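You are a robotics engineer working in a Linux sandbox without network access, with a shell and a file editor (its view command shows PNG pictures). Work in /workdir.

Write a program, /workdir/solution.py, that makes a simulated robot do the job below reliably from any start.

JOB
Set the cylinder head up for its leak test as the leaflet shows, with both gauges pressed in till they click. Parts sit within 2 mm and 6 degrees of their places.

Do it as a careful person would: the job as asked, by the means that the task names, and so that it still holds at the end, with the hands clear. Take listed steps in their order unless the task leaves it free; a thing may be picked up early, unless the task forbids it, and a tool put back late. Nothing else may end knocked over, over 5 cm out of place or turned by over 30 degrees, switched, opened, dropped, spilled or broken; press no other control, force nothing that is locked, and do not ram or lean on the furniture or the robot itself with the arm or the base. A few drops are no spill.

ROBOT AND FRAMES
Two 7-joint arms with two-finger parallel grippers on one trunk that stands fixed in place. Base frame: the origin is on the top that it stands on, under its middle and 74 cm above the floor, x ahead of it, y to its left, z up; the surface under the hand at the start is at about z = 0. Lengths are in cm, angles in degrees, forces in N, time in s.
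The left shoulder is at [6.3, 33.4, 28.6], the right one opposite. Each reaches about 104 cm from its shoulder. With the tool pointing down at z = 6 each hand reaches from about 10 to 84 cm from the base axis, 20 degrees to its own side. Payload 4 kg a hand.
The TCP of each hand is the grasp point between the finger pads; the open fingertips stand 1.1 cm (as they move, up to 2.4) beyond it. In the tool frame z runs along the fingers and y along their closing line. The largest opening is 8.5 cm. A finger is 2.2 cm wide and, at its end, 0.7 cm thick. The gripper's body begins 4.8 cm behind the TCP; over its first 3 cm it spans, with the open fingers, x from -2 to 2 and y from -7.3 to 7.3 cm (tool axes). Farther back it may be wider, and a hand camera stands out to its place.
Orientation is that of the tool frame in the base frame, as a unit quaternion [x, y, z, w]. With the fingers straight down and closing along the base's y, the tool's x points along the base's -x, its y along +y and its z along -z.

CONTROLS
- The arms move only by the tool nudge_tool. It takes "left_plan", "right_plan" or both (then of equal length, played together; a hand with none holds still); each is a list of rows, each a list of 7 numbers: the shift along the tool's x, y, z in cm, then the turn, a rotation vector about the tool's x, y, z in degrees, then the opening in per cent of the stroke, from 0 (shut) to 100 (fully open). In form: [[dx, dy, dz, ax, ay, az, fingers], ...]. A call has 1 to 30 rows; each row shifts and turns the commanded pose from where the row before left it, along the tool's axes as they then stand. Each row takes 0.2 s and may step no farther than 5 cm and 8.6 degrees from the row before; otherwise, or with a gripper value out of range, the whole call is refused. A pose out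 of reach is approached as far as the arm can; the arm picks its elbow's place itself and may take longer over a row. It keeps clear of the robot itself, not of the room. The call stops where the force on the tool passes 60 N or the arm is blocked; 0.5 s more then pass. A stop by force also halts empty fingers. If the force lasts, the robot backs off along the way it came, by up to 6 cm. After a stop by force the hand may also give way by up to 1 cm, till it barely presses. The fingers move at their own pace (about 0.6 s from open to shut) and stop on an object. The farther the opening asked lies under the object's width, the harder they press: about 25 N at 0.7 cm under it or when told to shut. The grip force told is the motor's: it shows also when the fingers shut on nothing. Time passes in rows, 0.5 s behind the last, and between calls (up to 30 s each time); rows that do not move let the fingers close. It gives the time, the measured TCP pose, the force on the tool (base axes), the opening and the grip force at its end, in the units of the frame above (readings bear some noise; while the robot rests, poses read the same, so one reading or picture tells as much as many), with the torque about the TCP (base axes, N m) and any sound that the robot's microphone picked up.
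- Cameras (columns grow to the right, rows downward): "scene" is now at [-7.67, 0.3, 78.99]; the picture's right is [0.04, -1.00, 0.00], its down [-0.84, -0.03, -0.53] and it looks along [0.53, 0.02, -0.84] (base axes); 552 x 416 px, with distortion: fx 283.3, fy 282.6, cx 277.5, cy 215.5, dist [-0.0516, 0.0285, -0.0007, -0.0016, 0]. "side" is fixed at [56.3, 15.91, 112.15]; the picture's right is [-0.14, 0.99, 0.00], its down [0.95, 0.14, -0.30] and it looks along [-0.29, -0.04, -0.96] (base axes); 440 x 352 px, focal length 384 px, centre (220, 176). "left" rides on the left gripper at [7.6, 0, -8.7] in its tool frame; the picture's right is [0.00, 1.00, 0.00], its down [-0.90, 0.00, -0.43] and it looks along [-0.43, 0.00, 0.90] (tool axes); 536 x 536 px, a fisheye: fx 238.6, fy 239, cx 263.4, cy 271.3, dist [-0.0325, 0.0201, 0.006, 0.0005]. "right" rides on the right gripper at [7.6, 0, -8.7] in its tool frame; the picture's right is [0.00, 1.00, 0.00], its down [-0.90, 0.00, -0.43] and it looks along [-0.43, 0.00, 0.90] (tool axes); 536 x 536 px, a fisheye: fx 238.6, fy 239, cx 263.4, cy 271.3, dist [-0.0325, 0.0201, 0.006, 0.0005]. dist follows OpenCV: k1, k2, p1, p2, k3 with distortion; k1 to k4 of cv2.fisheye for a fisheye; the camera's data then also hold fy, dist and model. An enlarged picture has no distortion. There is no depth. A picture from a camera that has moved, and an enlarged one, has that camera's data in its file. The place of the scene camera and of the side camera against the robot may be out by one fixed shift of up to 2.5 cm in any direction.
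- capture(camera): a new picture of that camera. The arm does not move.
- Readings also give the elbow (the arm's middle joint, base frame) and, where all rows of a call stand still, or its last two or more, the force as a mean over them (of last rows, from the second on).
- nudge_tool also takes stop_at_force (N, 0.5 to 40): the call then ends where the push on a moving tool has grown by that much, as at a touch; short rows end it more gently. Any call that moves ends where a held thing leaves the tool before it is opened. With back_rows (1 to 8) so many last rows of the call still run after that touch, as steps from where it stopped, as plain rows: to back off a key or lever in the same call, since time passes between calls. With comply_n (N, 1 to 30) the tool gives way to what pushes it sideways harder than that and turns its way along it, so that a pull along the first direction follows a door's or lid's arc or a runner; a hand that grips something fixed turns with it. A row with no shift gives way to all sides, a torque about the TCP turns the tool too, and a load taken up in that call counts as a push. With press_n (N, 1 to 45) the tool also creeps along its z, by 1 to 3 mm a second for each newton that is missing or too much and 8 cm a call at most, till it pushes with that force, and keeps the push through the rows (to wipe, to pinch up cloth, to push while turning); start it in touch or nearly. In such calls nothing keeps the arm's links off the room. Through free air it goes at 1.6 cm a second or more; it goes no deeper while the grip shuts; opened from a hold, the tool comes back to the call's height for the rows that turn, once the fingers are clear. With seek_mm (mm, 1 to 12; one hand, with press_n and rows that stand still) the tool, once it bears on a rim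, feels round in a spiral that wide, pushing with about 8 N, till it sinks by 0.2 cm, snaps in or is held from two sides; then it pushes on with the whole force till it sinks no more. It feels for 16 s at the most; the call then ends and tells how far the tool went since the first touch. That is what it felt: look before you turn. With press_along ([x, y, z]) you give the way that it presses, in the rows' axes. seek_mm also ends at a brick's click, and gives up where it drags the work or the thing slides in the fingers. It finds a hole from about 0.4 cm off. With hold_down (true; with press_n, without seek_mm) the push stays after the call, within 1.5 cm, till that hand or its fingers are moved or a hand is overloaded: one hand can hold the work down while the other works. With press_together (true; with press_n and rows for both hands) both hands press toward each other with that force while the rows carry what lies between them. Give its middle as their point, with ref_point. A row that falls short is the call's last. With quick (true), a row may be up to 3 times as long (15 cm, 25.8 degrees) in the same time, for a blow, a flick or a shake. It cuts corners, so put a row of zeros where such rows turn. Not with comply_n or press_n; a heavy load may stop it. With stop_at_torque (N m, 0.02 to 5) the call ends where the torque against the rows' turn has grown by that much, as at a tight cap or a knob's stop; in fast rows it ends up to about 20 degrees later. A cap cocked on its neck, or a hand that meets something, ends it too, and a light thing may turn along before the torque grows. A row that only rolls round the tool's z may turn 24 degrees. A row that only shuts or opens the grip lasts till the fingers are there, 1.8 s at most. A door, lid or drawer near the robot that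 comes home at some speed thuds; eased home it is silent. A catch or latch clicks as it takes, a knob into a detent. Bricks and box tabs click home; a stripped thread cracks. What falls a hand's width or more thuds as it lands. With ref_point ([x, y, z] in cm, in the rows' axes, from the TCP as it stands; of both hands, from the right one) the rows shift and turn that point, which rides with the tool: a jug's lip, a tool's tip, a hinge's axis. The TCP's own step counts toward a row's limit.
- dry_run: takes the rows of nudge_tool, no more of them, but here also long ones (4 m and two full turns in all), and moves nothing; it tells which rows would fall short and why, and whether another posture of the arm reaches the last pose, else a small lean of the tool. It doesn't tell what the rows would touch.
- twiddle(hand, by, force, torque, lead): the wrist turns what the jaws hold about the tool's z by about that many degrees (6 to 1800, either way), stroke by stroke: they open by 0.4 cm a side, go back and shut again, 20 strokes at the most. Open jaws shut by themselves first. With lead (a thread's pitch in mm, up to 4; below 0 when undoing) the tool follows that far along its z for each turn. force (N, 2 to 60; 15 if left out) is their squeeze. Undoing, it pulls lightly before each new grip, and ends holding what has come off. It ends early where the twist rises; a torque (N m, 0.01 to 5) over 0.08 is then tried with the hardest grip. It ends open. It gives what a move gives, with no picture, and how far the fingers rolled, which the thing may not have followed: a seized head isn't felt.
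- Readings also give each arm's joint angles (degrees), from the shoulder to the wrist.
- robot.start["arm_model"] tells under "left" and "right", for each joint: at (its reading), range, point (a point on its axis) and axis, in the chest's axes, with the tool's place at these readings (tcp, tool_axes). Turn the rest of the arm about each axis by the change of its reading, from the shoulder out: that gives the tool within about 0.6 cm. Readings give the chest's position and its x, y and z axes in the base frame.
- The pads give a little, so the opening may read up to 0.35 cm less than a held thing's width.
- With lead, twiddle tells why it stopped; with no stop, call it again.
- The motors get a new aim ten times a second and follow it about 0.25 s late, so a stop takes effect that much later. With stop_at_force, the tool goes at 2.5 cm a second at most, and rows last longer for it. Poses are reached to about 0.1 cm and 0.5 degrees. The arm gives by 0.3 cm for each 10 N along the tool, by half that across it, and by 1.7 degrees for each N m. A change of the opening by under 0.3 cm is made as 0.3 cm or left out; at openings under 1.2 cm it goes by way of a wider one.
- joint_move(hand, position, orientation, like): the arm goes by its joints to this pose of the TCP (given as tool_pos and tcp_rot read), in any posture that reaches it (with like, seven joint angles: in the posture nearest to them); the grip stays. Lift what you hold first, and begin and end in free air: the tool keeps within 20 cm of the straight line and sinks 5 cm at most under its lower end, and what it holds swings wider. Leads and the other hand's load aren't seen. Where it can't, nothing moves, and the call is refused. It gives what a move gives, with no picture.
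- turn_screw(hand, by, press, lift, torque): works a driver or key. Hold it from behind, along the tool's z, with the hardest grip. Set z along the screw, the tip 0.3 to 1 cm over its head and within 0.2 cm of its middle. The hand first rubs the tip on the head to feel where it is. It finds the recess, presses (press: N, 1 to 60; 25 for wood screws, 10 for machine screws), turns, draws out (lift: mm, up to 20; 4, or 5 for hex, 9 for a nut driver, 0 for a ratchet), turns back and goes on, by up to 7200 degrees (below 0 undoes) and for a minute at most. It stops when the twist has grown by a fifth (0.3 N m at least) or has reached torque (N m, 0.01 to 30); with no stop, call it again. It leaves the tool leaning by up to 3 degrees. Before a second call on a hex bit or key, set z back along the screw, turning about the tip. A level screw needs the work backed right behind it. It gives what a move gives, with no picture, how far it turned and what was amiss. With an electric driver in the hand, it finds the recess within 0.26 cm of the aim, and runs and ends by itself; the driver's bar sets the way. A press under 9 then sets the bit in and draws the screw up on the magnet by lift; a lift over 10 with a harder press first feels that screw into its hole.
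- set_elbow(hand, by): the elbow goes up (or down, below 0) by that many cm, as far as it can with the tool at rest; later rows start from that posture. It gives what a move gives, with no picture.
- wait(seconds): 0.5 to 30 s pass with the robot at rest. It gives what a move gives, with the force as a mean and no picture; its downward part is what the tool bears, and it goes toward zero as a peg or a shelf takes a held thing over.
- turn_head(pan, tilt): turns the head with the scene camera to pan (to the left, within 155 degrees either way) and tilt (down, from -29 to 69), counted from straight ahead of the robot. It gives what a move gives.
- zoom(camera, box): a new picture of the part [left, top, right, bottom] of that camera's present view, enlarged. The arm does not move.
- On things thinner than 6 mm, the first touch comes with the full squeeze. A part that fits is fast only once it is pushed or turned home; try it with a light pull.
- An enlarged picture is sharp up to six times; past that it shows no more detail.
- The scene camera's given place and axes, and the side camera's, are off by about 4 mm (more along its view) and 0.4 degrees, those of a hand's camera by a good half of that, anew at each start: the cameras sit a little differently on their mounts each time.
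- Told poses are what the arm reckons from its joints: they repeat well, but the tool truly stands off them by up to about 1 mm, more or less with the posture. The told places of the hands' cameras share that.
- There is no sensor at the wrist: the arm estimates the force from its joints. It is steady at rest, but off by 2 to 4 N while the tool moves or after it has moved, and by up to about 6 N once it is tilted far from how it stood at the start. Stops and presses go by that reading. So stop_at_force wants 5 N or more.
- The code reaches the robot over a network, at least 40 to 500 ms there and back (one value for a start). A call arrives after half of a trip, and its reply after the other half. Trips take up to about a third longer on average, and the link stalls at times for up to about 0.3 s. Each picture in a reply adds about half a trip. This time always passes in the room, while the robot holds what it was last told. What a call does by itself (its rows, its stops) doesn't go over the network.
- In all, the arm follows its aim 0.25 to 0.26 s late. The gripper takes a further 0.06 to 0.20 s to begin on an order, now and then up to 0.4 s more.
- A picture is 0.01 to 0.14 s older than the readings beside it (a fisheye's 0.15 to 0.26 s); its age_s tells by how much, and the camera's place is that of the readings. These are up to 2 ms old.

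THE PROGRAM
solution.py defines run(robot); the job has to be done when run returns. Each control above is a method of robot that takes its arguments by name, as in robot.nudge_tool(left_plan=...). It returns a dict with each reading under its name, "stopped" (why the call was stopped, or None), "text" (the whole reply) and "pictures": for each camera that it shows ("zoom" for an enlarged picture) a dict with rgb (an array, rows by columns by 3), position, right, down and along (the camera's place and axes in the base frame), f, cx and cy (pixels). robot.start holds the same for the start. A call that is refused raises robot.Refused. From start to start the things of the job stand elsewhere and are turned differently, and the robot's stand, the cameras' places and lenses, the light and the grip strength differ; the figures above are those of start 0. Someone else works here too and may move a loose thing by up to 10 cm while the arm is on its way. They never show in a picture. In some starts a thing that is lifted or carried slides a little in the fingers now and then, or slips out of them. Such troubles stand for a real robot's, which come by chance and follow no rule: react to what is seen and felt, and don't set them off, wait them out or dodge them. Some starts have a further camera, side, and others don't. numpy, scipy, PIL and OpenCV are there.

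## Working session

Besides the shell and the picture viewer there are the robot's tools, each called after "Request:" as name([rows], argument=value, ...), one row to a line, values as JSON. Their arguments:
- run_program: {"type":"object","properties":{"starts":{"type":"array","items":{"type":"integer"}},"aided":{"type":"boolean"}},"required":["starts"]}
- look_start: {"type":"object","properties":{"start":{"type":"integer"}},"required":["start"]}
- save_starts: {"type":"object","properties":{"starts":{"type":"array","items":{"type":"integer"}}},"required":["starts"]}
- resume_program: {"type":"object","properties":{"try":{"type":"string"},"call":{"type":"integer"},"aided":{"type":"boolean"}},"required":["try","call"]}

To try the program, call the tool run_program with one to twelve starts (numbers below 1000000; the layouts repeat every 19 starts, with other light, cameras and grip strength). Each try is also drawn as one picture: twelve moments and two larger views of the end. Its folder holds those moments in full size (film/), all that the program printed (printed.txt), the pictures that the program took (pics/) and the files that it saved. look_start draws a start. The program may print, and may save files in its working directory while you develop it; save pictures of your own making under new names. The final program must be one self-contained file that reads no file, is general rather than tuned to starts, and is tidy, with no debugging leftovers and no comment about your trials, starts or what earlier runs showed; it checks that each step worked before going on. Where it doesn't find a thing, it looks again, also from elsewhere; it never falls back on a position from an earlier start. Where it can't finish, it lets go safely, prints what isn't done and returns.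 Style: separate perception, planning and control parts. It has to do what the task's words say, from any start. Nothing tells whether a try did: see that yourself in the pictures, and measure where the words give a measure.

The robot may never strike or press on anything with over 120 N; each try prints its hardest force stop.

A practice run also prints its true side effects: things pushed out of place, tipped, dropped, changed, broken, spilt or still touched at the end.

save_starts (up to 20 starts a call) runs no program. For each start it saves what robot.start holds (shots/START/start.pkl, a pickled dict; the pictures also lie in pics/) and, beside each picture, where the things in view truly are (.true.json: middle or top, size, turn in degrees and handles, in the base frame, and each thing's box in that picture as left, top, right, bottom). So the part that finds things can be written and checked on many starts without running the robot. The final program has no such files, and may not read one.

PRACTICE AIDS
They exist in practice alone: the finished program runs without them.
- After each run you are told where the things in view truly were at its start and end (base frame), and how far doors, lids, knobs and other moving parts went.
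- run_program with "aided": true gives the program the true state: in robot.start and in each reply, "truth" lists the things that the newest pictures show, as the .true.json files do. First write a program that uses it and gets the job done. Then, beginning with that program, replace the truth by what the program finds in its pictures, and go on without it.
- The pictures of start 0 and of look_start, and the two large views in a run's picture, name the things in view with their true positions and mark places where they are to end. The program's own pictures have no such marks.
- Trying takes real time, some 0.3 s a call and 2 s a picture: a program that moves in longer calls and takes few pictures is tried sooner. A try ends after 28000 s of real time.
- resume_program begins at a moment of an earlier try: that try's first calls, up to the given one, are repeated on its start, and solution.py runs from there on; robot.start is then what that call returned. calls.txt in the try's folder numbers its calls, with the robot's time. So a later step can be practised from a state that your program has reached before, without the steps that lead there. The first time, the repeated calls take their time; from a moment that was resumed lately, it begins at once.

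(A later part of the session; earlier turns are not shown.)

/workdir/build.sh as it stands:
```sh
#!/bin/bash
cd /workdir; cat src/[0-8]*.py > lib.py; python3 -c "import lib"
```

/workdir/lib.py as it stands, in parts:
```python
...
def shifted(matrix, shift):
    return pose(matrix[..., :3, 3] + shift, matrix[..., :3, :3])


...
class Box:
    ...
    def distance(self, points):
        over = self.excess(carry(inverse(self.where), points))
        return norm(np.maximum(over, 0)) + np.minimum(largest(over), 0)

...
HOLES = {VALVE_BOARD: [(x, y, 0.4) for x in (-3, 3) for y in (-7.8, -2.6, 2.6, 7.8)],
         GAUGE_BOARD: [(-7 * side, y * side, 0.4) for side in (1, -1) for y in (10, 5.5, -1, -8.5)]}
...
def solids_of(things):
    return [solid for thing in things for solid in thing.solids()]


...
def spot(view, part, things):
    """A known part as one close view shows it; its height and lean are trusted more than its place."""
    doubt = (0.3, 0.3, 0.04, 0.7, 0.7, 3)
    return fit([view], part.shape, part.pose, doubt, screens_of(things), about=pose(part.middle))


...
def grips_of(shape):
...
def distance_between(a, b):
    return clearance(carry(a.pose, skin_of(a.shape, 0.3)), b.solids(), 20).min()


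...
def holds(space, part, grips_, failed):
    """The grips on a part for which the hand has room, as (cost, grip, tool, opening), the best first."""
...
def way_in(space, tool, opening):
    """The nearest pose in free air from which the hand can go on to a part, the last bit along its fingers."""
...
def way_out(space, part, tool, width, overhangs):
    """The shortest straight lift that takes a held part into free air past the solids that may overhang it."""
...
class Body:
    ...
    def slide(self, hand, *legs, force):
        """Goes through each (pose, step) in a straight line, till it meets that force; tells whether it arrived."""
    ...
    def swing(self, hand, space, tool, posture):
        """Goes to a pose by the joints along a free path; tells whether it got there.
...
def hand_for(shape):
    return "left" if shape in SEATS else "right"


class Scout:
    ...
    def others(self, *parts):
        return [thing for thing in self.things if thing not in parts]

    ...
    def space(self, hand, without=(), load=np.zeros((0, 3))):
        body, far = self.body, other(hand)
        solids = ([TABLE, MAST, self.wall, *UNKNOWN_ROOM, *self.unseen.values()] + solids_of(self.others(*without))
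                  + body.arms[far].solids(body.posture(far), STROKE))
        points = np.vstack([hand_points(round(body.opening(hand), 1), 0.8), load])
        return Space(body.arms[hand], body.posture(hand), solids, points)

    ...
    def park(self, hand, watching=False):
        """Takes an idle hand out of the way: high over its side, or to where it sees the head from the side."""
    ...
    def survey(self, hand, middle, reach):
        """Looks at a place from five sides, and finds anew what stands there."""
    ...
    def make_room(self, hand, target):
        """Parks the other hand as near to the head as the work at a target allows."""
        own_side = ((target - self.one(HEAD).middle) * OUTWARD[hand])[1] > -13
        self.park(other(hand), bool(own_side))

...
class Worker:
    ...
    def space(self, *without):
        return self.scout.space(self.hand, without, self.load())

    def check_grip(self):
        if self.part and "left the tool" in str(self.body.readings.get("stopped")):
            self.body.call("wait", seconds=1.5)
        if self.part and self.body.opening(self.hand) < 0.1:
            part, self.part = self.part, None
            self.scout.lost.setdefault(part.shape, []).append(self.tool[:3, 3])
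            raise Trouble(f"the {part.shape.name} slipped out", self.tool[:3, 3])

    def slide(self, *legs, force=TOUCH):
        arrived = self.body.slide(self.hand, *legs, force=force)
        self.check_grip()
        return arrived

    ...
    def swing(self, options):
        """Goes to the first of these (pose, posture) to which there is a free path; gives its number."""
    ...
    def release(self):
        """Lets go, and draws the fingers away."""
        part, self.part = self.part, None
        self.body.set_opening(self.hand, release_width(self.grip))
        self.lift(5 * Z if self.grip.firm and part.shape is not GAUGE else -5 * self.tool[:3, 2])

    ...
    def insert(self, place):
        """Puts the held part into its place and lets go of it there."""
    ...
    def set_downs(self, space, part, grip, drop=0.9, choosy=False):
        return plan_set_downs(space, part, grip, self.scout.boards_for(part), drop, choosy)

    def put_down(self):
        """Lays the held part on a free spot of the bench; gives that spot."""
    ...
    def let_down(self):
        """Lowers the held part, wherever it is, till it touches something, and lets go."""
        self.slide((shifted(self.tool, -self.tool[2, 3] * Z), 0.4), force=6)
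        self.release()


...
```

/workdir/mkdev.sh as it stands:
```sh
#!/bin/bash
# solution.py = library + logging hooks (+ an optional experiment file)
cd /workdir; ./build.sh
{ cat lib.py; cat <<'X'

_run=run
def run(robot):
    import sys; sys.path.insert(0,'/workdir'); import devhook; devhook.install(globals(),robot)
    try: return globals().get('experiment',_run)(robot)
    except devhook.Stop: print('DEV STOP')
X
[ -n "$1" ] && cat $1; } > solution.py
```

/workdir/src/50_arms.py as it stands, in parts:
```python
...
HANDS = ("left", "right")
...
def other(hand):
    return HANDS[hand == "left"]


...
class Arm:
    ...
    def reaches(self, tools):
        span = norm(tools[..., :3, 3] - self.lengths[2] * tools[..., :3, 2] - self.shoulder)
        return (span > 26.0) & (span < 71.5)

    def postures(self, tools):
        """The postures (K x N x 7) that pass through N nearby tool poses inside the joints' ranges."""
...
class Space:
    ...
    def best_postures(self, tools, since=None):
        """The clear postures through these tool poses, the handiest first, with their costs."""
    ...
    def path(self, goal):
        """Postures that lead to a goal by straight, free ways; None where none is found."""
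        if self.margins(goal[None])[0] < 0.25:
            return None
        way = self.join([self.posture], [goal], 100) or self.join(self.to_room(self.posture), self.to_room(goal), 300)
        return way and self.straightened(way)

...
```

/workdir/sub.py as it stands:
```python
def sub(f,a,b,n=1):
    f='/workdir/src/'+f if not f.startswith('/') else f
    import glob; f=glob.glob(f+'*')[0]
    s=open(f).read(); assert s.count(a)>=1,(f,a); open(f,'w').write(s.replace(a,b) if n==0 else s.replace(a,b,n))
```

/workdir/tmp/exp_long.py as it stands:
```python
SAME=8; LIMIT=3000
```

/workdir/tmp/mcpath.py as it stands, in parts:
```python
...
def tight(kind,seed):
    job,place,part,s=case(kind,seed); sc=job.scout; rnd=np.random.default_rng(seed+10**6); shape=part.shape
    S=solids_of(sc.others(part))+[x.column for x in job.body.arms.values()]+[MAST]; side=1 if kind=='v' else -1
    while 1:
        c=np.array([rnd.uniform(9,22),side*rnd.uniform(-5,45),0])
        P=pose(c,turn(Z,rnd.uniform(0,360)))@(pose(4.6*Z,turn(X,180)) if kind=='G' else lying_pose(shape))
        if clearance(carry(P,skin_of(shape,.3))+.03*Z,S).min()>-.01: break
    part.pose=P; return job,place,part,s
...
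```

```bash
cd /workdir && export OMP_NUM_THREADS=1 && cat > tmp/why2.py <<'E'
import sys; sys.path.insert(0,'/workdir'); sys.path.insert(0,'/workdir/tmp')
from mcpath import *
np.set_printoptions(precision=2,suppress=True,linewidth=200)
for seed in map(int,sys.argv[1:]):
    kind='vvdgvdG'[seed%7]; job,place,part,s=tight(kind,seed); sc=job.scout; shape=part.shape
    for h in HANDS: sc.park(h)
    print('==',seed,'L',s,shape.name,part.middle,part.axis,'near',[(t.shape.name,round(distance_between(part,t),1)) for t in sc.others(part) if distance_between(part,t)<5],'column',[round(a.column.distance(part.middle),1) for a in job.body.arms.values()])
    for hand in (hand_for(shape),other(hand_for(shape))):
        sc.make_room(hand,part.middle); sp=sc.space(hand,[part]); H=holds(sp,part,grips_of(shape),[])
        over=solids_of(t for t in sc.things if t is not part and t.shape not in HOLES)
        post=[h for h in H if len(sp.best_postures([h[2]])[1])]; raw=[h for h in H if len(sp.arm.postures(h[2][None]))]
        ins=[h for h in post if way_in(sp,h[2],h[3]) is not None]; outs=[h for h in ins if way_out(sp,part,h[2],h[1].width,over) is not None]
        print(hand,'holds',len(H),'ik',len(raw),'clear',len(post),'in',len(ins),'out',len(outs))
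        for cost,g,tool,op in outs[:3]:
            so=way_in(sp,tool,op); lift=way_out(sp,part,tool,g.width,over)
            print('   ',g.width,tool[:3,2],'lift',lift,'puts',len(job.worker.set_downs(sp,part,g)),'all',len(sp.best_postures([so,tool,shifted(tool,lift)])[1]),'reach',sp.arm.reaches(np.array([so,tool,shifted(tool,lift)])),[len(sp.best_postures([t])[1]) for t in (so,tool,shifted(tool,lift))])
E
python tmp/why2.py 15 37 40 & python tmp/why2.py 23 222 5 202 > tmp/o2.txt; wait; cat tmp/o2.txt
```

```text
== 15 L 17 exhaust valve [16.21 23.93  0.83] [ 0.17 -0.98  0.13] near [('cylinder head', np.float64(0.3)), ('valve board', np.float64(1.3))] column [np.float64(9.0), np.float64(53.1)]
left holds 2 ik 2 clear 0 in 0 out 0
right holds 11 ik 11 clear 8 in 8 out 1
    0.40000000000000036 [ 0.86  0.09 -0.5 ] lift [-3.99 -0.41  6.92] puts 5 all 0 reach [ True  True  True] [0, 2, 0]
== 37 L 3 dowel [ 20.41 -44.34   0.58] [0.47 0.89 0.  ] near [('gauge board', np.float64(0.6)), ('test plate', np.float64(0.7))] column [np.float64(74.0), np.float64(13.7)]
right holds 0 ik 0 clear 0 in 0 out 0
left holds 0 ik 0 clear 0 in 0 out 0
== 40 L 10 dowel [ 19.42 -42.58   0.58] [0.95 0.32 0.  ] near [('gauge board', np.float64(0.2)), ('gauge', np.float64(2.9))] column [np.float64(72.1), np.float64(11.8)]
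right holds 0 ik 0 clear 0 in 0 out 0
left holds 0 ik 0 clear 0 in 0 out 0
== 23 L 0 dowel [ 11.87 -30.39   0.58] [0.15 0.99 0.  ] near [] column [np.float64(58.9), np.float64(1.7)]
right holds 0 ik 0 clear 0 in 0 out 0
left holds 0 ik 0 clear 0 in 0 out 0
== 222 L 7 dowel [ 13.64 -35.91   0.58] [ 0.99 -0.15  0.  ] near [('gauge board', np.float64(4.2))] column [np.float64(64.6), np.float64(3.5)]
right holds 0 ik 0 clear 0 in 0 out 0
left holds 0 ik 0 clear 0 in 0 out 0
== 5 L 12 dowel [9.46 0.14 0.58] [ 0.93 -0.36  0.  ] near [('cylinder head', np.float64(4.2))] column [np.float64(28.4), np.float64(28.6)]
right holds 0 ik 0 clear 0 in 0 out 0
left holds 0 ik 0 clear 0 in 0 out 0
== 202 L 3 gauge [ 9.06 -2.43  2.3 ] [ 0. -0. -1.] near [('cylinder head', np.float64(3.9))] column [np.float64(30.9), np.float64(26.0)]
right holds 0 ik 0 clear 0 in 0 out 0
left holds 17 ik 15 clear 4 in 4 out 4
    0.95 [ 0.    0.5  -0.87] lift [-0.   -1.29  4.83] puts 0 all 0 reach [ True  True  True] [0, 11, 8]
    0.95 [ 0.    0.5  -0.87] lift [-0.   -1.29  4.83] puts 5 all 0 reach [ True  True  True] [0, 11, 9]
    0.95 [ 0.    0.5  -0.87] lift [-0.   -1.29  4.83] puts 0 all 0 reach [ True  True  True] [0, 11, 8]
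```

```bash
cd /workdir && python - <<'E'
from sub import sub
sub('85','''        self.failed = []                                              # tool poses at which a grip went wrong
''','''        self.failed = []                                              # tool poses at which a grip went wrong
        self.blocked = 0                                              # how often in a row no free way was found
''')
sub('85','''        for number, (tool, posture) in enumerate(options):
            if self.body.swing(self.hand, self.space(), tool, posture):
                self.check_grip()
                return number
''','''        for number, (tool, posture) in enumerate(options[:8]):
            if self.body.swing(self.hand, self.space(), tool, posture):
                self.blocked = 0
                self.check_grip()
                return number
        self.blocked += 1
''')
sub('85','''        """Lowers the held part, wherever it is, till it touches something, and lets go."""
        self.slide((shifted(self.tool, -self.tool[2, 3] * Z), 0.4), force=6)
        self.release()
''','''        """Lowers the held part, wherever it is, till it touches something, and lets go; gives that spot."""
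        self.slide((shifted(self.tool, -self.tool[2, 3] * Z), 0.4), force=6)
        self.release()
        return self.tool[:3, 3]
''')
sub('85','''            scout.survey(worker.hand, worker.put_down() * (1, 1, 0), 13)
''','''            where = worker.put_down() if worker.blocked < 3 else worker.let_down()
            scout.survey(worker.hand, where * (1, 1, 0), 13)
''')
E
./mkdev.sh tmp/exp_long.py; awk 'length>120' lib.py; diff <(cat tmp/solution_029.py) lib.py
```

```text
1017a1018
> RANDOM = np.random.default_rng(0)
1152c1153
<     def margins(self, postures):
---
>     def margins(self, postures, enough=4.0):
1154c1155
<         return np.minimum(self.gaps(tools), self.arm.link_gaps(postures, self.solids) + 1.0)
---
>         return np.minimum(self.gaps(tools, enough=enough), self.arm.link_gaps(postures, self.solids) + 1.0)
1169,1174c1170,1193
<         if self.is_free(self.posture, goal):
<             return self.straightened([self.posture, goal])
<         random, trees = np.random.default_rng(0), [[[self.posture]], [[goal]]]
<         for attempt in range(300):
<             via = self.posture + random.uniform(-0.1, 1.1) * (goal - self.posture)
<             via = np.clip(via + random.normal(size=7) * (12 + attempt / 5), self.arm.low + 10, self.arm.high - 10)
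---
>         way = self.join([self.posture], [goal], 100) or self.join(self.to_room(self.posture), self.to_room(goal), 300)
>         return way and self.straightened(way)
> 
>     def around(self, posture, degrees, count):
>         """Postures scattered about this one."""
>         return np.clip(posture + degrees * RANDOM.normal(size=(count, 7)), self.arm.low + 10, self.arm.high - 10)
> 
>     def to_room(self, posture):
>         """A way in short steps out of a narrow place."""
>         way = [posture]
>         for _ in range(8):
>             steps = np.vstack([way[-1], self.around(way[-1], 4, 40), self.around(way[-1], 10, 80)])
>             room = self.margins(steps, 8.0)
>             better = [i for i in np.argsort(-room)[:6] if room[i] > room[0] + 0.1 and room[0] < 7]
>             way += next(([steps[i]] for i in better if self.is_free(way[-1], steps[i])), [])
>         return way
> 
>     def join(self, first, last, attempts):
>         """A way that begins as one way does and ends as the other begins, found by growing both at random."""
>         start, goal, trees = first[-1], last[-1], [[first], [last]]
>         if self.is_free(start, goal):
>             return first + last[::-1]
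>         for attempt in range(attempts):
>             via = self.around(start + RANDOM.uniform(-0.1, 1.1) * (goal - start), 12 + attempt / 5, 1)[0]
1185c1204
<                 return self.straightened(ways[0] + ways[1][-2::-1])
---
>                 return ways[0] + ways[1][-2::-1]
1858a1878
>         self.blocked = 0                                              # how often in a row no free way was found
1892c1912
<         for number, (tool, posture) in enumerate(options):
---
>         for number, (tool, posture) in enumerate(options[:8]):
1893a1914
>                 self.blocked = 0
1895a1917
>         self.blocked += 1
2071c2093
<         """Lowers the held part, wherever it is, till it touches something, and lets go."""
---
>         """Lowers the held part, wherever it is, till it touches something, and lets go; gives that spot."""
2073a2096
>         return self.tool[:3, 3]
2150c2173,2174
<             scout.survey(worker.hand, worker.put_down() * (1, 1, 0), 13)
---
>             where = worker.put_down() if worker.blocked < 3 else worker.let_down()
>             scout.survey(worker.hand, where * (1, 1, 0), 13)
```

Request:
run_program(starts=[140508,478,497,486,487,492], aided=true)

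```text
start 140508: the program ran to its end; ended at 1275 s after 613 calls; force stops 0; side effects: none; picture: runs/035_start140508/film.png
truly, at the start (base frame, cm): intake valve middle [21.6, 44.7, 4.4], turned 168.0 degrees; intake valve middle [16.8, 25.9, 0.9], turned -4.0 degrees; intake valve middle [21.0, 31.4, 4.8], turned -90.0 degrees; intake valve middle [27.0, 26.2, 4.8], turned -90.0 degrees; exhaust valve middle [27.0, 41.8, 4.8], turned -90.0 degrees; exhaust valve middle [21.0, 36.6, 4.8], turned -90.0 degrees; exhaust valve middle [27.0, 31.4, 4.8], turned -90.0 degrees; exhaust valve middle [21.0, 26.2, 4.8], turned -90.0 degrees; deck dowel middle [19.7, -18.6, 1.7], turned -97.0 degrees; deck dowel middle [19.1, -23.1, 1.7], turned -97.0 degrees; test plate middle [29.8, -37.2, 3.7], turned 71.0 degrees; vacuum gauge middle [18.3, -29.5, 2.7], turned -97.0 degrees; vacuum gauge middle [17.4, -37.0, 2.7], turned -97.0 degrees; leak test leaflet middle [50.6, 9.6, 13.3], turned -85.0 degrees; test head middle [22.5, 5.0, 5.3], turned -90.0 degrees; valve board middle [24.0, 34.0, 1.7], turned -90.0 degrees
truly, at the end (base frame, cm): intake valve middle [24.5, 8.4, 6.0], turned 125.0 degrees; intake valve middle [24.6, 12.6, 6.0], turned -162.0 degrees; intake valve middle [24.5, -2.6, 6.0], turned -134.0 degrees; intake valve middle [24.5, 1.5, 6.0], turned -131.0 degrees; exhaust valve middle [20.4, -2.5, 6.0], turned 162.0 degrees; exhaust valve middle [20.4, 1.5, 6.0], turned -82.0 degrees; exhaust valve middle [20.5, 8.4, 6.0], turned -142.0 degrees; exhaust valve middle [20.4, 12.6, 6.0], turned -99.0 degrees; deck dowel middle [26.5, -6.4, 10.9], turned -124.0 degrees; deck dowel middle [18.5, 16.4, 10.9], turned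 -169.0 degrees; test plate middle [22.5, 4.9, 12.9], turned 90.0 degrees; vacuum gauge middle [22.5, -1.3, 14.1], turned -137.0 degrees; vacuum gauge middle [22.5, 11.1, 14.1], turned -125.0 degrees
The head is set up for its leak test.

start 478: the program ran to its end; ended at 1086 s after 613 calls; force stops 0; side effects: none; picture: runs/035_start478/film.png
truly, at the start (base frame, cm): intake valve middle [21.6, 44.7, 4.4], turned 168.0 degrees; intake valve middle [16.8, 25.9, 0.9], turned -4.0 degrees; intake valve middle [21.0, 31.4, 4.8], turned -90.0 degrees; intake valve middle [27.0, 26.2, 4.8], turned -90.0 degrees; exhaust valve middle [27.0, 41.8, 4.8], turned -90.0 degrees; exhaust valve middle [21.0, 36.6, 4.8], turned -90.0 degrees; exhaust valve middle [27.0, 31.4, 4.8], turned -90.0 degrees; exhaust valve middle [21.0, 26.2, 4.8], turned -90.0 degrees; deck dowel middle [19.7, -18.6, 1.7], turned -97.0 degrees; deck dowel middle [19.1, -23.1, 1.7], turned -97.0 degrees; test plate middle [29.8, -37.2, 3.7], turned 71.0 degrees; vacuum gauge middle [18.3, -29.5, 2.7], turned -97.0 degrees; vacuum gauge middle [17.4, -37.0, 2.7], turned -97.0 degrees; leak test leaflet middle [50.6, 9.6, 13.3], turned -85.0 degrees; test head middle [22.5, 5.0, 5.3], turned -90.0 degrees; valve board middle [24.0, 34.0, 1.7], turned -90.0 degrees
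truly, at the end (base frame, cm): intake valve middle [24.6, 8.4, 6.0], turned 121.0 degrees; intake valve middle [24.6, 12.5, 6.0], turned -159.0 degrees; intake valve middle [24.5, -2.6, 6.0], turned -119.0 degrees; intake valve middle [24.6, 1.6, 6.0], turned -130.0 degrees; exhaust valve middle [20.4, -2.6, 6.0], turned 164.0 degrees; exhaust valve middle [20.4, 1.5, 6.0], turned -103.0 degrees; exhaust valve middle [20.5, 8.5, 6.0], turned -125.0 degrees; exhaust valve middle [20.5, 12.6, 6.0], turned -103.0 degrees; deck dowel middle [18.5, 16.4, 10.9], turned -157.0 degrees; deck dowel middle [26.5, -6.4, 10.9], turned -140.0 degrees; test plate middle [22.5, 5.1, 12.9], turned 90.0 degrees; vacuum gauge middle [22.4, 11.3, 14.1], turned -116.0 degrees; vacuum gauge middle [22.5, -1.1, 14.1], turned -93.0 degrees
The head is set up for its leak test.

start 497: the program ran to its end; ended at 1111 s after 618 calls; force stops 0; side effects: none; picture: runs/035_start497/film.png
truly, at the start (base frame, cm): intake valve middle [21.6, 44.7, 4.4], turned 168.0 degrees; intake valve middle [16.8, 25.9, 0.9], turned -4.0 degrees; intake valve middle [21.0, 31.4, 4.8], turned -90.0 degrees; intake valve middle [27.0, 26.2, 4.8], turned -90.0 degrees; exhaust valve middle [27.0, 41.8, 4.8], turned -90.0 degrees; exhaust valve middle [21.0, 36.6, 4.8], turned -90.0 degrees; exhaust valve middle [27.0, 31.4, 4.8], turned -90.0 degrees; exhaust valve middle [21.0, 26.2, 4.8], turned -90.0 degrees; deck dowel middle [19.7, -18.6, 1.7], turned -97.0 degrees; deck dowel middle [19.1, -23.1, 1.7], turned -97.0 degrees; test plate middle [29.8, -37.2, 3.7], turned 71.0 degrees; vacuum gauge middle [18.3, -29.5, 2.7], turned -97.0 degrees; vacuum gauge middle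 [17.4, -37.0, 2.7], turned -97.0 degrees; leak test leaflet middle [50.6, 9.6, 13.3], turned -85.0 degrees; test head middle [22.5, 5.0, 5.3], turned -90.0 degrees; gauge board middle [25.4, -29.4, 0.7], turned -97.0 degrees
truly, at the end (base frame, cm): intake valve middle [24.6, 8.4, 6.0], turned 125.0 degrees; intake valve middle [24.5, 12.5, 6.0], turned -158.0 degrees; intake valve middle [24.6, -2.6, 6.0], turned -150.0 degrees; intake valve middle [24.6, 1.5, 6.0], turned -96.0 degrees; exhaust valve middle [20.5, -2.6, 6.0], turned 159.0 degrees; exhaust valve middle [20.4, 1.5, 6.0], turned -85.0 degrees; exhaust valve middle [20.5, 8.4, 6.0], turned -136.0 degrees; exhaust valve middle [20.5, 12.5, 6.0], turned -91.0 degrees; deck dowel middle [26.5, -6.4, 10.9], turned -126.0 degrees; deck dowel middle [18.5, 16.4, 10.9], turned -169.0 degrees; test plate middle [22.5, 4.9, 12.9], turned 90.0 degrees; vacuum gauge middle [22.5, -1.3, 14.1], turned -114.0 degrees; vacuum gauge middle [22.6, 11.1, 14.1], turned -108.0 degrees
The head is set up for its leak test.

start 486: the program ran to its end; ended at 1371 s after 710 calls; force stops 0; side effects: none; picture: runs/035_start486/film.png
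truly, at the start (base frame, cm): intake valve middle [21.0, 41.8, 4.8], turned -90.0 degrees; intake valve middle [27.0, 36.6, 4.8], turned -90.0 degrees; intake valve middle [15.7, 28.9, 0.9], turned 26.0 degrees; intake valve middle [31.8, 26.8, 2.6], turned -141.0 degrees; exhaust valve middle [27.0, 41.8, 4.8], turned -90.0 degrees; exhaust valve middle [21.0, 36.6, 4.8], turned -90.0 degrees; exhaust valve middle [27.0, 31.4, 4.8], turned -90.0 degrees; exhaust valve middle [15.0, 32.1, 2.1], turned 140.0 degrees; deck dowel middle [18.4, -17.4, 1.7], turned -92.0 degrees; deck dowel middle [25.6, -11.6, 1.3], turned 55.0 degrees; test plate middle [32.4, -37.7, 3.7], turned -62.0 degrees; vacuum gauge middle [17.9, -28.3, 2.7], turned -92.0 degrees; vacuum gauge middle [16.2, -41.4, 2.3], turned 136.0 degrees; test head middle [22.5, 5.0, 5.3], turned -90.0 degrees; leak test leaflet middle [50.7, 16.8, 13.3], turned -91.0 degrees; valve board middle [24.0, 34.0, 1.7], turned -90.0 degrees
truly, at the end (base frame, cm): intake valve middle [24.5, -2.6, 6.0], turned -118.0 degrees; intake valve middle [24.6, 1.6, 6.0], turned -129.0 degrees; intake valve middle [24.6, 12.5, 6.0], turned 162.0 degrees; intake valve middle [24.6, 8.5, 6.0], turned -44.0 degrees; exhaust valve middle [20.5, 8.4, 6.0], turned -143.0 degrees; exhaust valve middle [20.5, -2.6, 6.0], turned -131.0 degrees; exhaust valve middle [20.5, 1.5, 6.0], turned -125.0 degrees; exhaust valve middle [20.5, 12.6, 6.0], turned -169.0 degrees; deck dowel middle [26.5, -6.4, 10.9], turned -93.0 degrees; deck dowel middle [18.5, 16.4, 10.9], turned 101.0 degrees; test plate middle [22.5, 5.0, 12.9], turned 90.0 degrees; vacuum gauge middle [22.5, -1.2, 14.1], turned -110.0 degrees; vacuum gauge middle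 [22.5, 11.2, 14.1], turned 122.0 degrees
Setback: the intake valve slipped out
The head is set up for its leak test.

start 487: the program ran to its end; ended at 1770 s after 856 calls; force stops 0; side effects: none; picture: runs/035_start487/film.png
truly, at the start (base frame, cm): intake valve middle [20.9, 41.5, 4.8], turned -90.0 degrees; intake valve middle [26.9, 36.3, 4.8], turned -90.0 degrees; intake valve middle [13.6, 31.8, 0.9], turned -108.0 degrees; intake valve middle [30.4, 26.6, 3.4], turned -142.0 degrees; exhaust valve middle [24.7, 47.6, 0.8], turned 55.0 degrees; exhaust valve middle [13.7, 38.1, 0.8], turned 28.0 degrees; exhaust valve middle [26.8, 31.1, 4.8], turned -90.0 degrees; exhaust valve middle [20.8, 25.9, 4.8], turned -90.0 degrees; deck dowel middle [20.7, -18.7, 1.7], turned -93.0 degrees; deck dowel middle [22.1, -11.5, 1.3], turned 57.0 degrees; test plate middle [31.2, -29.2, 3.7], turned -93.0 degrees; vacuum gauge middle [20.1, -29.7, 2.7], turned -93.0 degrees; vacuum gauge middle [19.7, -37.1, 2.7], turned -93.0 degrees; valve board middle [23.9, 33.7, 1.7], turned -90.0 degrees; gauge board middle [27.2, -29.0, 0.7], turned -93.0 degrees; leak test leaflet middle [51.0, 13.9, 13.3], turned -94.0 degrees
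truly, at the end (base frame, cm): intake valve middle [24.5, -2.6, 6.0], turned -108.0 degrees; intake valve middle [24.5, 1.6, 6.0], turned -138.0 degrees; intake valve middle [24.5, 12.6, 6.0], turned -57.0 degrees; intake valve middle [24.6, 8.4, 6.0], turned -72.0 degrees; exhaust valve middle [20.4, 1.6, 6.0], turned -174.0 degrees; exhaust valve middle [20.5, 8.5, 6.0], turned 31.0 degrees; exhaust valve middle [20.4, -2.5, 6.0], turned -129.0 degrees; exhaust valve middle [20.5, 12.6, 6.0], turned -8.0 degrees; deck dowel middle [26.5, -6.4, 10.9], turned -108.0 degrees; deck dowel middle [18.5, 16.4, 10.9], turned 102.0 degrees; test plate middle [22.5, 5.0, 12.9], turned -90.0 degrees; vacuum gauge middle [22.5, -1.2, 14.1], turned -100.0 degrees; vacuum gauge middle [22.6, 11.2, 14.1], turned -113.0 degrees
Setback: the intake valve was not gripped
The head is set up for its leak test.

start 492: the program ran to its end; ended at 1595 s after 787 calls; force stops 0; side effects: none; picture: runs/035_start492/film.png
truly, at the start (base frame, cm): intake valve middle [21.0, 41.8, 4.8], turned -90.0 degrees; intake valve middle [27.0, 36.6, 4.8], turned -90.0 degrees; intake valve middle [21.0, 31.4, 4.8], turned -90.0 degrees; intake valve middle [30.0, 22.9, 0.9], turned 150.0 degrees; exhaust valve middle [24.2, 47.7, 0.8], turned -142.0 degrees; exhaust valve middle [21.0, 36.6, 4.8], turned -90.0 degrees; exhaust valve middle [16.5, 26.3, 0.8], turned 11.0 degrees; exhaust valve middle [21.0, 26.2, 4.8], turned -90.0 degrees; deck dowel middle [17.8, -11.7, 1.3], turned -2.0 degrees; deck dowel middle [24.9, -41.1, 1.3], turned 164.0 degrees; test plate middle [36.7, -23.3, 3.7], turned -167.0 degrees; vacuum gauge middle [19.5, -27.5, 2.7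], turned -90.0 degrees; vacuum gauge middle [17.4, -40.5, 2.3], turned 169.0 degrees; leak test leaflet middle [50.0, 12.2, 13.3], turned -87.0 degrees; test head middle [22.5, 5.0, 5.3], turned -90.0 degrees; valve board middle [24.0, 34.0, 1.7], turned -90.0 degrees
truly, at the end (base frame, cm): intake valve middle [24.6, 1.6, 6.0], turned -126.0 degrees; intake valve middle [24.5, -2.6, 6.0], turned -162.0 degrees; intake valve middle [24.5, 8.5, 6.0], turned -60.0 degrees; intake valve middle [24.5, 12.5, 6.0], turned -39.0 degrees; exhaust valve middle [20.4, 8.4, 6.0], turned 177.0 degrees; exhaust valve middle [20.5, -2.5, 6.0], turned -129.0 degrees; exhaust valve middle [20.5, 12.6, 6.0], turned -35.0 degrees; exhaust valve middle [20.5, 1.6, 6.0], turned -127.0 degrees; deck dowel middle [18.5, 16.4, 10.9], turned 12.0 degrees; deck dowel middle [26.5, -6.4, 10.9], turned -147.0 degrees; test plate middle [22.5, 5.1, 12.9], turned -90.0 degrees; vacuum gauge middle [22.5, -1.1, 14.1], turned -105.0 degrees; vacuum gauge middle [22.5, 11.3, 14.1], turned 154.0 degrees
Setback: the left arm did not arrive: stopped (left hand): the held thing left the tool; the commanded pose is now the measured one
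Setback: the exhaust valve slipped out
The head is set up for its leak test.
```

```bash
cd /workdir && grep -c REFUSED runs/035_*/trace.txt; grep -h "REFUSED" runs/035_*/trace.txt | cut -c1-200 | head; echo; grep -h "joint" runs/035_*/trace.txt | grep "stopped" | cut -c1-200; echo; grep -c "snap" runs/035_*/trace.txt; grep -A14 "picks intake valve \[16\..* 4 w" runs/035_start140508/trace.txt | cut -c1-150 | head -24; grep -A8 "INSERT intake" runs/035_start140508/trace.txt | tail -9 | cut -c1-150; ./build.sh; cp lib.py solution.py; cp lib.py tmp/solution_036.py; grep -c devhook solution.py
```

```text
runs/035_start140508/trace.txt:0
runs/035_start478/trace.txt:0
runs/035_start486/trace.txt:0
runs/035_start487/trace.txt:1
runs/035_start492/trace.txt:0
runs/035_start497/trace.txt:0
 514.8     REFUSED joint_move was refused: it found no way there; nothing moved

 754.9     joint l [33.62  9.43 29.83] F [3. 1. 1.] op 0.0 dq 14 stopped (left hand): the held thing left the tool; the commanded pose is now the measured one thud 

runs/035_start140508/trace.txt:2
runs/035_start478/trace.txt:2
runs/035_start486/trace.txt:2
runs/035_start487/trace.txt:2
runs/035_start492/trace.txt:2
runs/035_start497/trace.txt:2
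 548.0 INSERT intake valve | call 256 real 414
 556.0     joint r [17.56 19.78 19.16] F [1. 2. 0.] op 3.16 dq 1   
 557.9     joint r [31.24 11.16 30.92] F [ 0.  2. -3.] op 3.16 dq 1   
 560.9     joint r [20.98 14.75 24.25] F [ 2.  0. -0.] op 3.16 dq 3   
 563.4     joint r [17.56 10.52 21.06] F [-1.  1.  1.] op 3.16 dq 0   
 565.8     joint r [22.66 11.72 29.07] F [-2. -0.  0.] op 3.16 dq 1   
 567.2     joint r [25.88 11.16 22.7 ] F [-1.  1.  2.] op 3.16 dq 1   
 570.0     joint l [38.19 24.6  25.83] F [-1. -2. -0.] op 8.51 dq 1   
 573.9   in_hand v 50r 51l 0.68 tip [24.61 12.14 13.52] d [ 0.02 -0.15 -0.01] turn 0.9 lean 0.9 | reg 0.78 [-0.07 -0.08  0.  ] 0.46 [ 0.02 -0.31  0.02
0
```

Request:
run_program(starts=[608000,608001,608002,608003,608004,608005,608006])

```text
start 608000: the program ran to its end; ended at 1336 s after 662 calls; force stops 0; side effects: none; picture: runs/036_start608000/film.png
truly, at the start (base frame, cm): intake valve middle [26.7, 40.7, 0.9], turned -180.0 degrees; intake valve middle [37.0, 36.6, 4.8], turned -90.0 degrees; intake valve middle [25.3, 32.0, 0.9], turned -135.0 degrees; intake valve middle [35.4, 21.7, 2.5], turned -110.0 degrees; exhaust valve middle [37.0, 41.8, 4.8], turned -90.0 degrees; exhaust valve middle [31.0, 36.6, 4.8], turned -90.0 degrees; exhaust valve middle [42.5, 33.4, 0.8], turned 175.0 degrees; exhaust valve middle [31.0, 26.2, 4.8], turned -90.0 degrees; deck dowel middle [29.1, -22.8, 1.7], turned -45.0 degrees; deck dowel middle [35.1, -11.7, 1.3], turned 124.0 degrees; test plate middle [47.0, -23.4, 3.6], turned -168.0 degrees; vacuum gauge middle [29.4, -29.4, 2.7], turned -87.0 degrees; vacuum gauge middle [25.2, -41.3, 2.3], turned -4.0 degrees; test head middle [32.5, 5.0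, 5.3], turned -90.0 degrees; valve board middle [34.0, 34.0, 1.7], turned -90.0 degrees; leak test leaflet middle [60.3, 10.2, 13.3], turned -92.0 degrees
truly, at the end (base frame, cm): intake valve middle [34.6, 12.5, 6.0], turned -38.0 degrees; intake valve middle [34.5, -2.6, 6.0], turned -153.0 degrees; intake valve middle [34.6, 8.5, 6.0], turned 14.0 degrees; intake valve middle [34.6, 1.5, 6.0], turned 114.0 degrees; exhaust valve middle [30.4, -2.5, 6.0], turned -176.0 degrees; exhaust valve middle [30.5, 8.4, 6.0], turned -154.0 degrees; exhaust valve middle [30.4, 12.5, 6.0], turned -22.0 degrees; exhaust valve middle [30.5, 1.5, 6.0], turned -131.0 degrees; deck dowel middle [36.5, -6.4, 10.9], turned -31.0 degrees; deck dowel middle [28.5, 16.4, 10.9], turned 153.0 degrees; test plate middle [32.5, 5.1, 12.9], turned -90.0 degrees; vacuum gauge middle [32.5, -1.1, 14.1], turned -71.0 degrees; vacuum gauge middle [32.5, 11.3, 14.1], turned 27.0 degrees
The head is set up for its leak test.

start 608001: the program ran to its end; ended at 1211 s after 626 calls; force stops 0; side effects: none; picture: runs/036_start608001/film.png
truly, at the start (base frame, cm): intake valve middle [23.0, 52.4, 4.8], turned -87.0 degrees; intake valve middle [29.2, 47.5, 4.8], turned -87.0 degrees; intake valve middle [23.5, 42.0, 4.8], turned -87.0 degrees; intake valve middle [33.9, 36.9, 2.6], turned 174.0 degrees; exhaust valve middle [28.9, 52.7, 4.8], turned -87.0 degrees; exhaust valve middle [23.2, 47.2, 4.8], turned -87.0 degrees; exhaust valve middle [29.5, 42.3, 4.8], turned -87.0 degrees; exhaust valve middle [18.1, 35.0, 4.4], turned 55.0 degrees; deck dowel middle [24.9, -1.6, 1.3], turned 161.0 degrees; deck dowel middle [28.0, -15.4, 1.7], turned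 -81.0 degrees; test plate middle [42.8, -29.1, 3.7], turned -82.0 degrees; vacuum gauge middle [29.0, -21.8, 2.7], turned -81.0 degrees; vacuum gauge middle [30.2, -29.2, 2.7], turned -81.0 degrees; test head middle [27.5, 15.0, 5.3], turned -90.0 degrees; leak test leaflet middle [56.3, 21.5, 13.3], turned -92.0 degrees; valve board middle [26.4, 44.8, 1.7], turned -87.0 degrees
truly, at the end (base frame, cm): intake valve middle [29.6, 18.5, 6.0], turned -166.0 degrees; intake valve middle [29.6, 11.5, 6.0], turned -165.0 degrees; intake valve middle [29.6, 7.4, 6.0], turned -135.0 degrees; intake valve middle [29.6, 22.5, 6.0], turned -112.0 degrees; exhaust valve middle [25.4, 18.4, 6.0], turned -134.0 degrees; exhaust valve middle [25.5, 11.5, 6.0], turned -125.0 degrees; exhaust valve middle [25.5, 7.4, 6.0], turned -168.0 degrees; exhaust valve middle [25.5, 22.6, 6.0], turned 37.0 degrees; deck dowel middle [23.5, 26.4, 10.9], turned -169.0 degrees; deck dowel middle [31.5, 3.6, 10.9], turned -66.0 degrees; test plate middle [27.4, 14.9, 12.9], turned -90.0 degrees; vacuum gauge middle [27.4, 8.7, 14.1], turned -41.0 degrees; vacuum gauge middle [27.4, 21.1, 14.1], turned 65.0 degrees
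The head is set up for its leak test.

start 608002: the program ran to its end; ended at 1074 s after 585 calls; force stops 0; side effects: none; picture: runs/036_start608002/film.png
truly, at the start (base frame, cm): intake valve middle [22.9, 49.6, 3.4], turned 6.0 degrees; intake valve middle [30.6, 39.5, 4.8], turned -103.0 degrees; intake valve middle [23.6, 35.8, 4.8], turned -103.0 degrees; intake valve middle [28.2, 29.4, 4.8], turned -103.0 degrees; exhaust valve middle [31.2, 50.6, 0.8], turned -143.0 degrees; exhaust valve middle [24.8, 40.9, 4.8], turned -103.0 degrees; exhaust valve middle [29.4, 34.5, 4.8], turned -103.0 degrees; exhaust valve middle [22.4, 30.8, 4.8], turned -103.0 degrees; deck dowel middle [19.6, -36.4, 1.3], turned 30.0 degrees; deck dowel middle [43.2, -17.6, 1.3], turned -166.0 degrees; test plate middle [35.1, -19.7, 3.7], turned -89.0 degrees; vacuum gauge middle [24.1, -20.8, 2.7], turned -89.0 degrees; vacuum gauge middle [24.2, -28.3, 2.7], turned -89.0 degrees; test head middle [27.5, 10.0, 5.3], turned -90.0 degrees; valve board middle [27.1, 37.7, 1.7], turned -103.0 degrees; leak test leaflet middle [56.5, 20.2, 13.3], turned -89.0 degrees
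truly, at the end (base frame, cm): intake valve middle [29.5, 17.5, 6.0], turned -123.0 degrees; intake valve middle [29.6, 13.5, 6.0], turned -155.0 degrees; intake valve middle [29.5, 6.6, 6.0], turned -147.0 degrees; intake valve middle [29.6, 2.4, 6.0], turned -168.0 degrees; exhaust valve middle [25.4, 17.6, 6.0], turned -7.0 degrees; exhaust valve middle [25.4, 13.4, 6.0], turned -144.0 degrees; exhaust valve middle [25.5, 6.6, 6.0], turned -162.0 degrees; exhaust valve middle [25.4, 2.4, 6.0], turned -144.0 degrees; deck dowel middle [31.5, -1.4, 10.9], turned 133.0 degrees; deck dowel middle [23.5, 21.4, 10.9], turned -61.0 degrees; test plate middle [27.5, 9.9, 12.9], turned -90.0 degrees; vacuum gauge middle [27.5, 16.1, 14.1], turned -18.0 degrees; vacuum gauge middle [27.5, 3.7, 14.1], turned -48.0 degrees
The head is set up for its leak test.

start 608003: the program ran to its end; ended at 1102 s after 609 calls; force stops 0; side effects: none; picture: runs/036_start608003/film.png
truly, at the start (base frame, cm): intake valve middle [21.6, 44.7, 4.4], turned 168.0 degrees; intake valve middle [16.8, 25.9, 0.9], turned -4.0 degrees; intake valve middle [21.0, 31.4, 4.8], turned -90.0 degrees; intake valve middle [27.0, 26.2, 4.8], turned -90.0 degrees; exhaust valve middle [27.0, 41.8, 4.8], turned -90.0 degrees; exhaust valve middle [21.0, 36.6, 4.8], turned -90.0 degrees; exhaust valve middle [27.0, 31.4, 4.8], turned -90.0 degrees; exhaust valve middle [21.0, 26.2, 4.8], turned -90.0 degrees; deck dowel middle [19.7, -18.6, 1.7], turned -97.0 degrees; deck dowel middle [19.1, -23.1, 1.7], turned -97.0 degrees; test plate middle [29.8, -37.2, 3.7], turned 71.0 degrees; vacuum gauge middle [18.3, -29.5, 2.7], turned -97.0 degrees; vacuum gauge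 middle [17.4, -37.0, 2.7], turned -97.0 degrees; valve board middle [24.0, 34.0, 1.7], turned -90.0 degrees; leak test leaflet middle [50.6, 9.6, 13.3], turned -85.0 degrees; test head middle [22.5, 5.0, 5.3], turned -90.0 degrees
truly, at the end (base frame, cm): intake valve middle [24.6, 8.5, 6.0], turned 119.0 degrees; intake valve middle [24.6, 12.5, 6.0], turned -161.0 degrees; intake valve middle [24.5, -2.6, 6.0], turned -145.0 degrees; intake valve middle [24.5, 1.6, 6.0], turned -113.0 degrees; exhaust valve middle [20.4, -2.6, 6.0], turned -154.0 degrees; exhaust valve middle [20.5, 1.6, 6.0], turned -127.0 degrees; exhaust valve middle [20.5, 8.4, 6.0], turned -143.0 degrees; exhaust valve middle [20.5, 12.6, 6.0], turned -88.0 degrees; deck dowel middle [26.5, -6.4, 10.9], turned -127.0 degrees; deck dowel middle [18.5, 16.4, 10.9], turned -154.0 degrees; test plate middle [22.6, 5.0, 12.9], turned 90.0 degrees; vacuum gauge middle [22.6, -1.2, 14.1], turned -146.0 degrees; vacuum gauge middle [22.6, 11.2, 14.1], turned -110.0 degrees
The head is set up for its leak test.

start 608004: the program ran to its end; ended at 1755 s after 862 calls; force stops 0; side effects: none; picture: runs/036_start608004/film.png
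truly, at the start (base frame, cm): intake valve middle [20.2, 35.3, 0.9], turned 179.0 degrees; intake valve middle [30.6, 31.4, 4.8], turned -95.0 degrees; intake valve middle [24.2, 26.7, 4.8], turned -95.0 degrees; intake valve middle [29.7, 21.0, 4.8], turned -95.0 degrees; exhaust valve middle [31.1, 36.5, 4.8], turned -95.0 degrees; exhaust valve middle [24.7, 31.9, 4.8], turned -95.0 degrees; exhaust valve middle [30.2, 26.2, 4.8], turned -95.0 degrees; exhaust valve middle [19.3, 19.9, 0.8], turned 27.0 degrees; deck dowel middle [21.9, -23.9, 1.7], turned -88.0 degrees; deck dowel middle [22.0, -28.4, 1.7], turned -88.0 degrees; test plate middle [41.1, -34.5, 3.5], turned 103.0 degrees; vacuum gauge middle [22.2, -34.9, 2.7], turned -88.0 degrees; vacuum gauge middle [22.4, -42.4, 2.7], turned -88.0 degrees; test head middle [27.5, 0.0, 5.3], turned -90.0 degrees; leak test leaflet middle [55.1, 7.3, 13.3], turned -94.0 degrees; valve board middle [27.4, 29.0, 1.7], turned -95.0 degrees
truly, at the end (base frame, cm): intake valve middle [29.6, 7.6, 6.0], turned -91.0 degrees; intake valve middle [29.5, -7.6, 6.0], turned -157.0 degrees; intake valve middle [29.6, -3.5, 6.0], turned -159.0 degrees; intake valve middle [29.6, 3.4, 6.0], turned -120.0 degrees; exhaust valve middle [25.4, -7.5, 6.0], turned -134.0 degrees; exhaust valve middle [25.5, -3.5, 6.0], turned -133.0 degrees; exhaust valve middle [25.5, 3.5, 6.0], turned -132.0 degrees; exhaust valve middle [25.5, 7.5, 6.0], turned -6.0 degrees; deck dowel middle [23.5, 11.4, 10.9], turned -56.0 degrees; deck dowel middle [31.5, -11.4, 10.9], turned -27.0 degrees; test plate middle [27.4, 0.0, 12.9], turned -90.0 degrees; vacuum gauge middle [27.5, -6.2, 14.1], turned -124.0 degrees; vacuum gauge middle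 [27.4, 6.2, 14.1], turned -64.0 degrees
The head is set up for its leak test.

start 608005: the program ran to its end; ended at 4646 s after 2929 calls; force stops 0; side effects: none; picture: runs/036_start608005/film.png
truly, at the start (base frame, cm): intake valve middle [27.0, 47.4, 0.9], turned -50.0 degrees; intake valve middle [37.0, 36.6, 4.8], turned -90.0 degrees; intake valve middle [31.0, 31.4, 4.8], turned -90.0 degrees; intake valve middle [34.0, 23.3, 4.4], turned -100.0 degrees; exhaust valve middle [39.3, 52.1, 0.8], turned -143.0 degrees; exhaust valve middle [26.2, 38.9, 0.8], turned -163.0 degrees; exhaust valve middle [37.0, 31.4, 4.8], turned -90.0 degrees; exhaust valve middle [14.5, 22.3, 0.8], turned -100.0 degrees; deck dowel middle [31.0, -11.6, 1.3], turned -144.0 degrees; deck dowel middle [29.5, -21.0, 1.7], turned -90.0 degrees; test plate middle [48.0, -28.2, 3.6], turned -48.0 degrees; vacuum gauge middle [29.5, -27.5, 2.7], turned -90.0 degrees; vacuum gauge middle [24.7, -39.6, 2.3], turned 118.0 degrees; test head middle [32.5, 5.0, 5.3], turned -90.0 degrees; gauge board middle [36.5, -26.5, 0.7], turned -90.0 degrees; valve board middle [34.0, 34.0, 1.7], turned -90.0 degrees
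truly, at the end (base frame, cm): intake valve middle [34.6, 12.5, 6.0], turned -147.0 degrees; intake valve middle [34.5, 1.5, 6.0], turned -145.0 degrees; intake valve middle [34.5, -2.6, 6.0], turned -134.0 degrees; intake valve middle [34.5, 8.4, 6.0], turned -128.0 degrees; exhaust valve middle [30.5, 1.6, 6.0], turned -142.0 degrees; exhaust valve middle [30.5, 8.5, 6.0], turned -43.0 degrees; exhaust valve middle [30.4, -2.5, 6.0], turned -159.0 degrees; exhaust valve middle [30.5, 12.5, 6.0], turned 48.0 degrees; deck dowel middle [36.5, -6.4, 10.9], turned -144.0 degrees; deck dowel middle [36.3, -11.9, 0.6], turned -59.0 degrees; test plate middle [48.1, -28.2, 3.6], turned -48.0 degrees; vacuum gauge middle [29.5, -27.5, 2.7], turned -90.0 degrees; vacuum gauge middle [24.7, -39.6, 2.3], turned 118.0 degrees
Setback: the right arm did not arrive: stopped (right hand): the held thing left the tool; the commanded pose is now the measured one
Setback: the dowel slipped out
Setback: no dowel can be gripped
Setback: no dowel can be gripped
Setback: no dowel can be gripped
Setback: no dowel can be gripped
Setback: no dowel can be gripped
Setback: no dowel can be gripped
Setback: no dowel can be gripped
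Setback: no dowel can be gripped
Setback: no dowel can be gripped
Setback: no dowel can be gripped
Setback: no dowel can be gripped
Setback: no dowel can be gripped
Setback: no dowel can be gripped
Setback: no dowel can be gripped
Setback: no dowel can be gripped
Setback: no dowel can be gripped
Setback: no dowel can be gripped
Setback: no dowel can be gripped
Setback: no dowel can be gripped
Setback: no dowel can be gripped
Setback: no dowel can be gripped
Setback: no dowel can be gripped
Setback: no dowel can be gripped
Not done: dowel, test plate, gauge, gauge

start 608006: the program ran to its end; ended at 1230 s after 603 calls; force stops 0; side effects: none; picture: runs/036_start608006/film.png
truly, at the start (base frame, cm): intake valve middle [27.2, 49.2, 4.8], turned -101.0 degrees; intake valve middle [37.3, 43.8, 2.5], turned -73.0 degrees; intake valve middle [25.2, 39.0, 4.8], turned -101.0 degrees; intake valve middle [30.6, 28.8, 3.1], turned -16.0 degrees; exhaust valve middle [37.3, 49.3, 0.8], turned -158.0 degrees; exhaust valve middle [26.2, 44.1, 4.8], turned -101.0 degrees; exhaust valve middle [34.3, 37.4, 4.4], turned 29.0 degrees; exhaust valve middle [24.2, 33.8, 4.8], turned -101.0 degrees; deck dowel middle [32.1, -36.3, 1.3], turned -93.0 degrees; deck dowel middle [34.8, -6.5, 1.3], turned -177.0 degrees; test plate middle [35.5, -21.5, 3.7], turned -90.0 degrees; vacuum gauge middle [24.5, -22.5, 2.7], turned -90.0 degrees; vacuum gauge middle [19.9, -33.5, 2.3], turned -127.0 degrees; test head middle [27.5, 10.0, 5.3], turned -90.0 degrees; leak test leaflet middle [55.5, 20.5, 13.3], turned -85.0 degrees; valve board middle [28.6, 40.9, 1.7], turned -101.0 degrees
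truly, at the end (base frame, cm): intake valve middle [29.6, 6.5, 6.0], turned 149.0 degrees; intake valve middle [29.6, 17.5, 6.0], turned 31.0 degrees; intake valve middle [29.6, 2.4, 6.0], turned -109.0 degrees; intake valve middle [29.6, 13.4, 6.0], turned 101.0 degrees; exhaust valve middle [25.5, 17.5, 6.0], turned -43.0 degrees; exhaust valve middle [25.4, 6.5, 6.0], turned -179.0 degrees; exhaust valve middle [25.4, 13.4, 6.0], turned -46.0 degrees; exhaust valve middle [25.4, 2.4, 6.0], turned -141.0 degrees; deck dowel middle [31.5, -1.4, 10.9], turned -34.0 degrees; deck dowel middle [23.5, 21.4, 10.9], turned -147.0 degrees; test plate middle [27.5, 10.0, 12.9], turned -90.0 degrees; vacuum gauge middle [27.5, 3.8, 14.1], turned -99.0 degrees; vacuum gauge middle [27.5, 16.2, 14.1], turned 22.0 degrees
The head is set up for its leak test.
```

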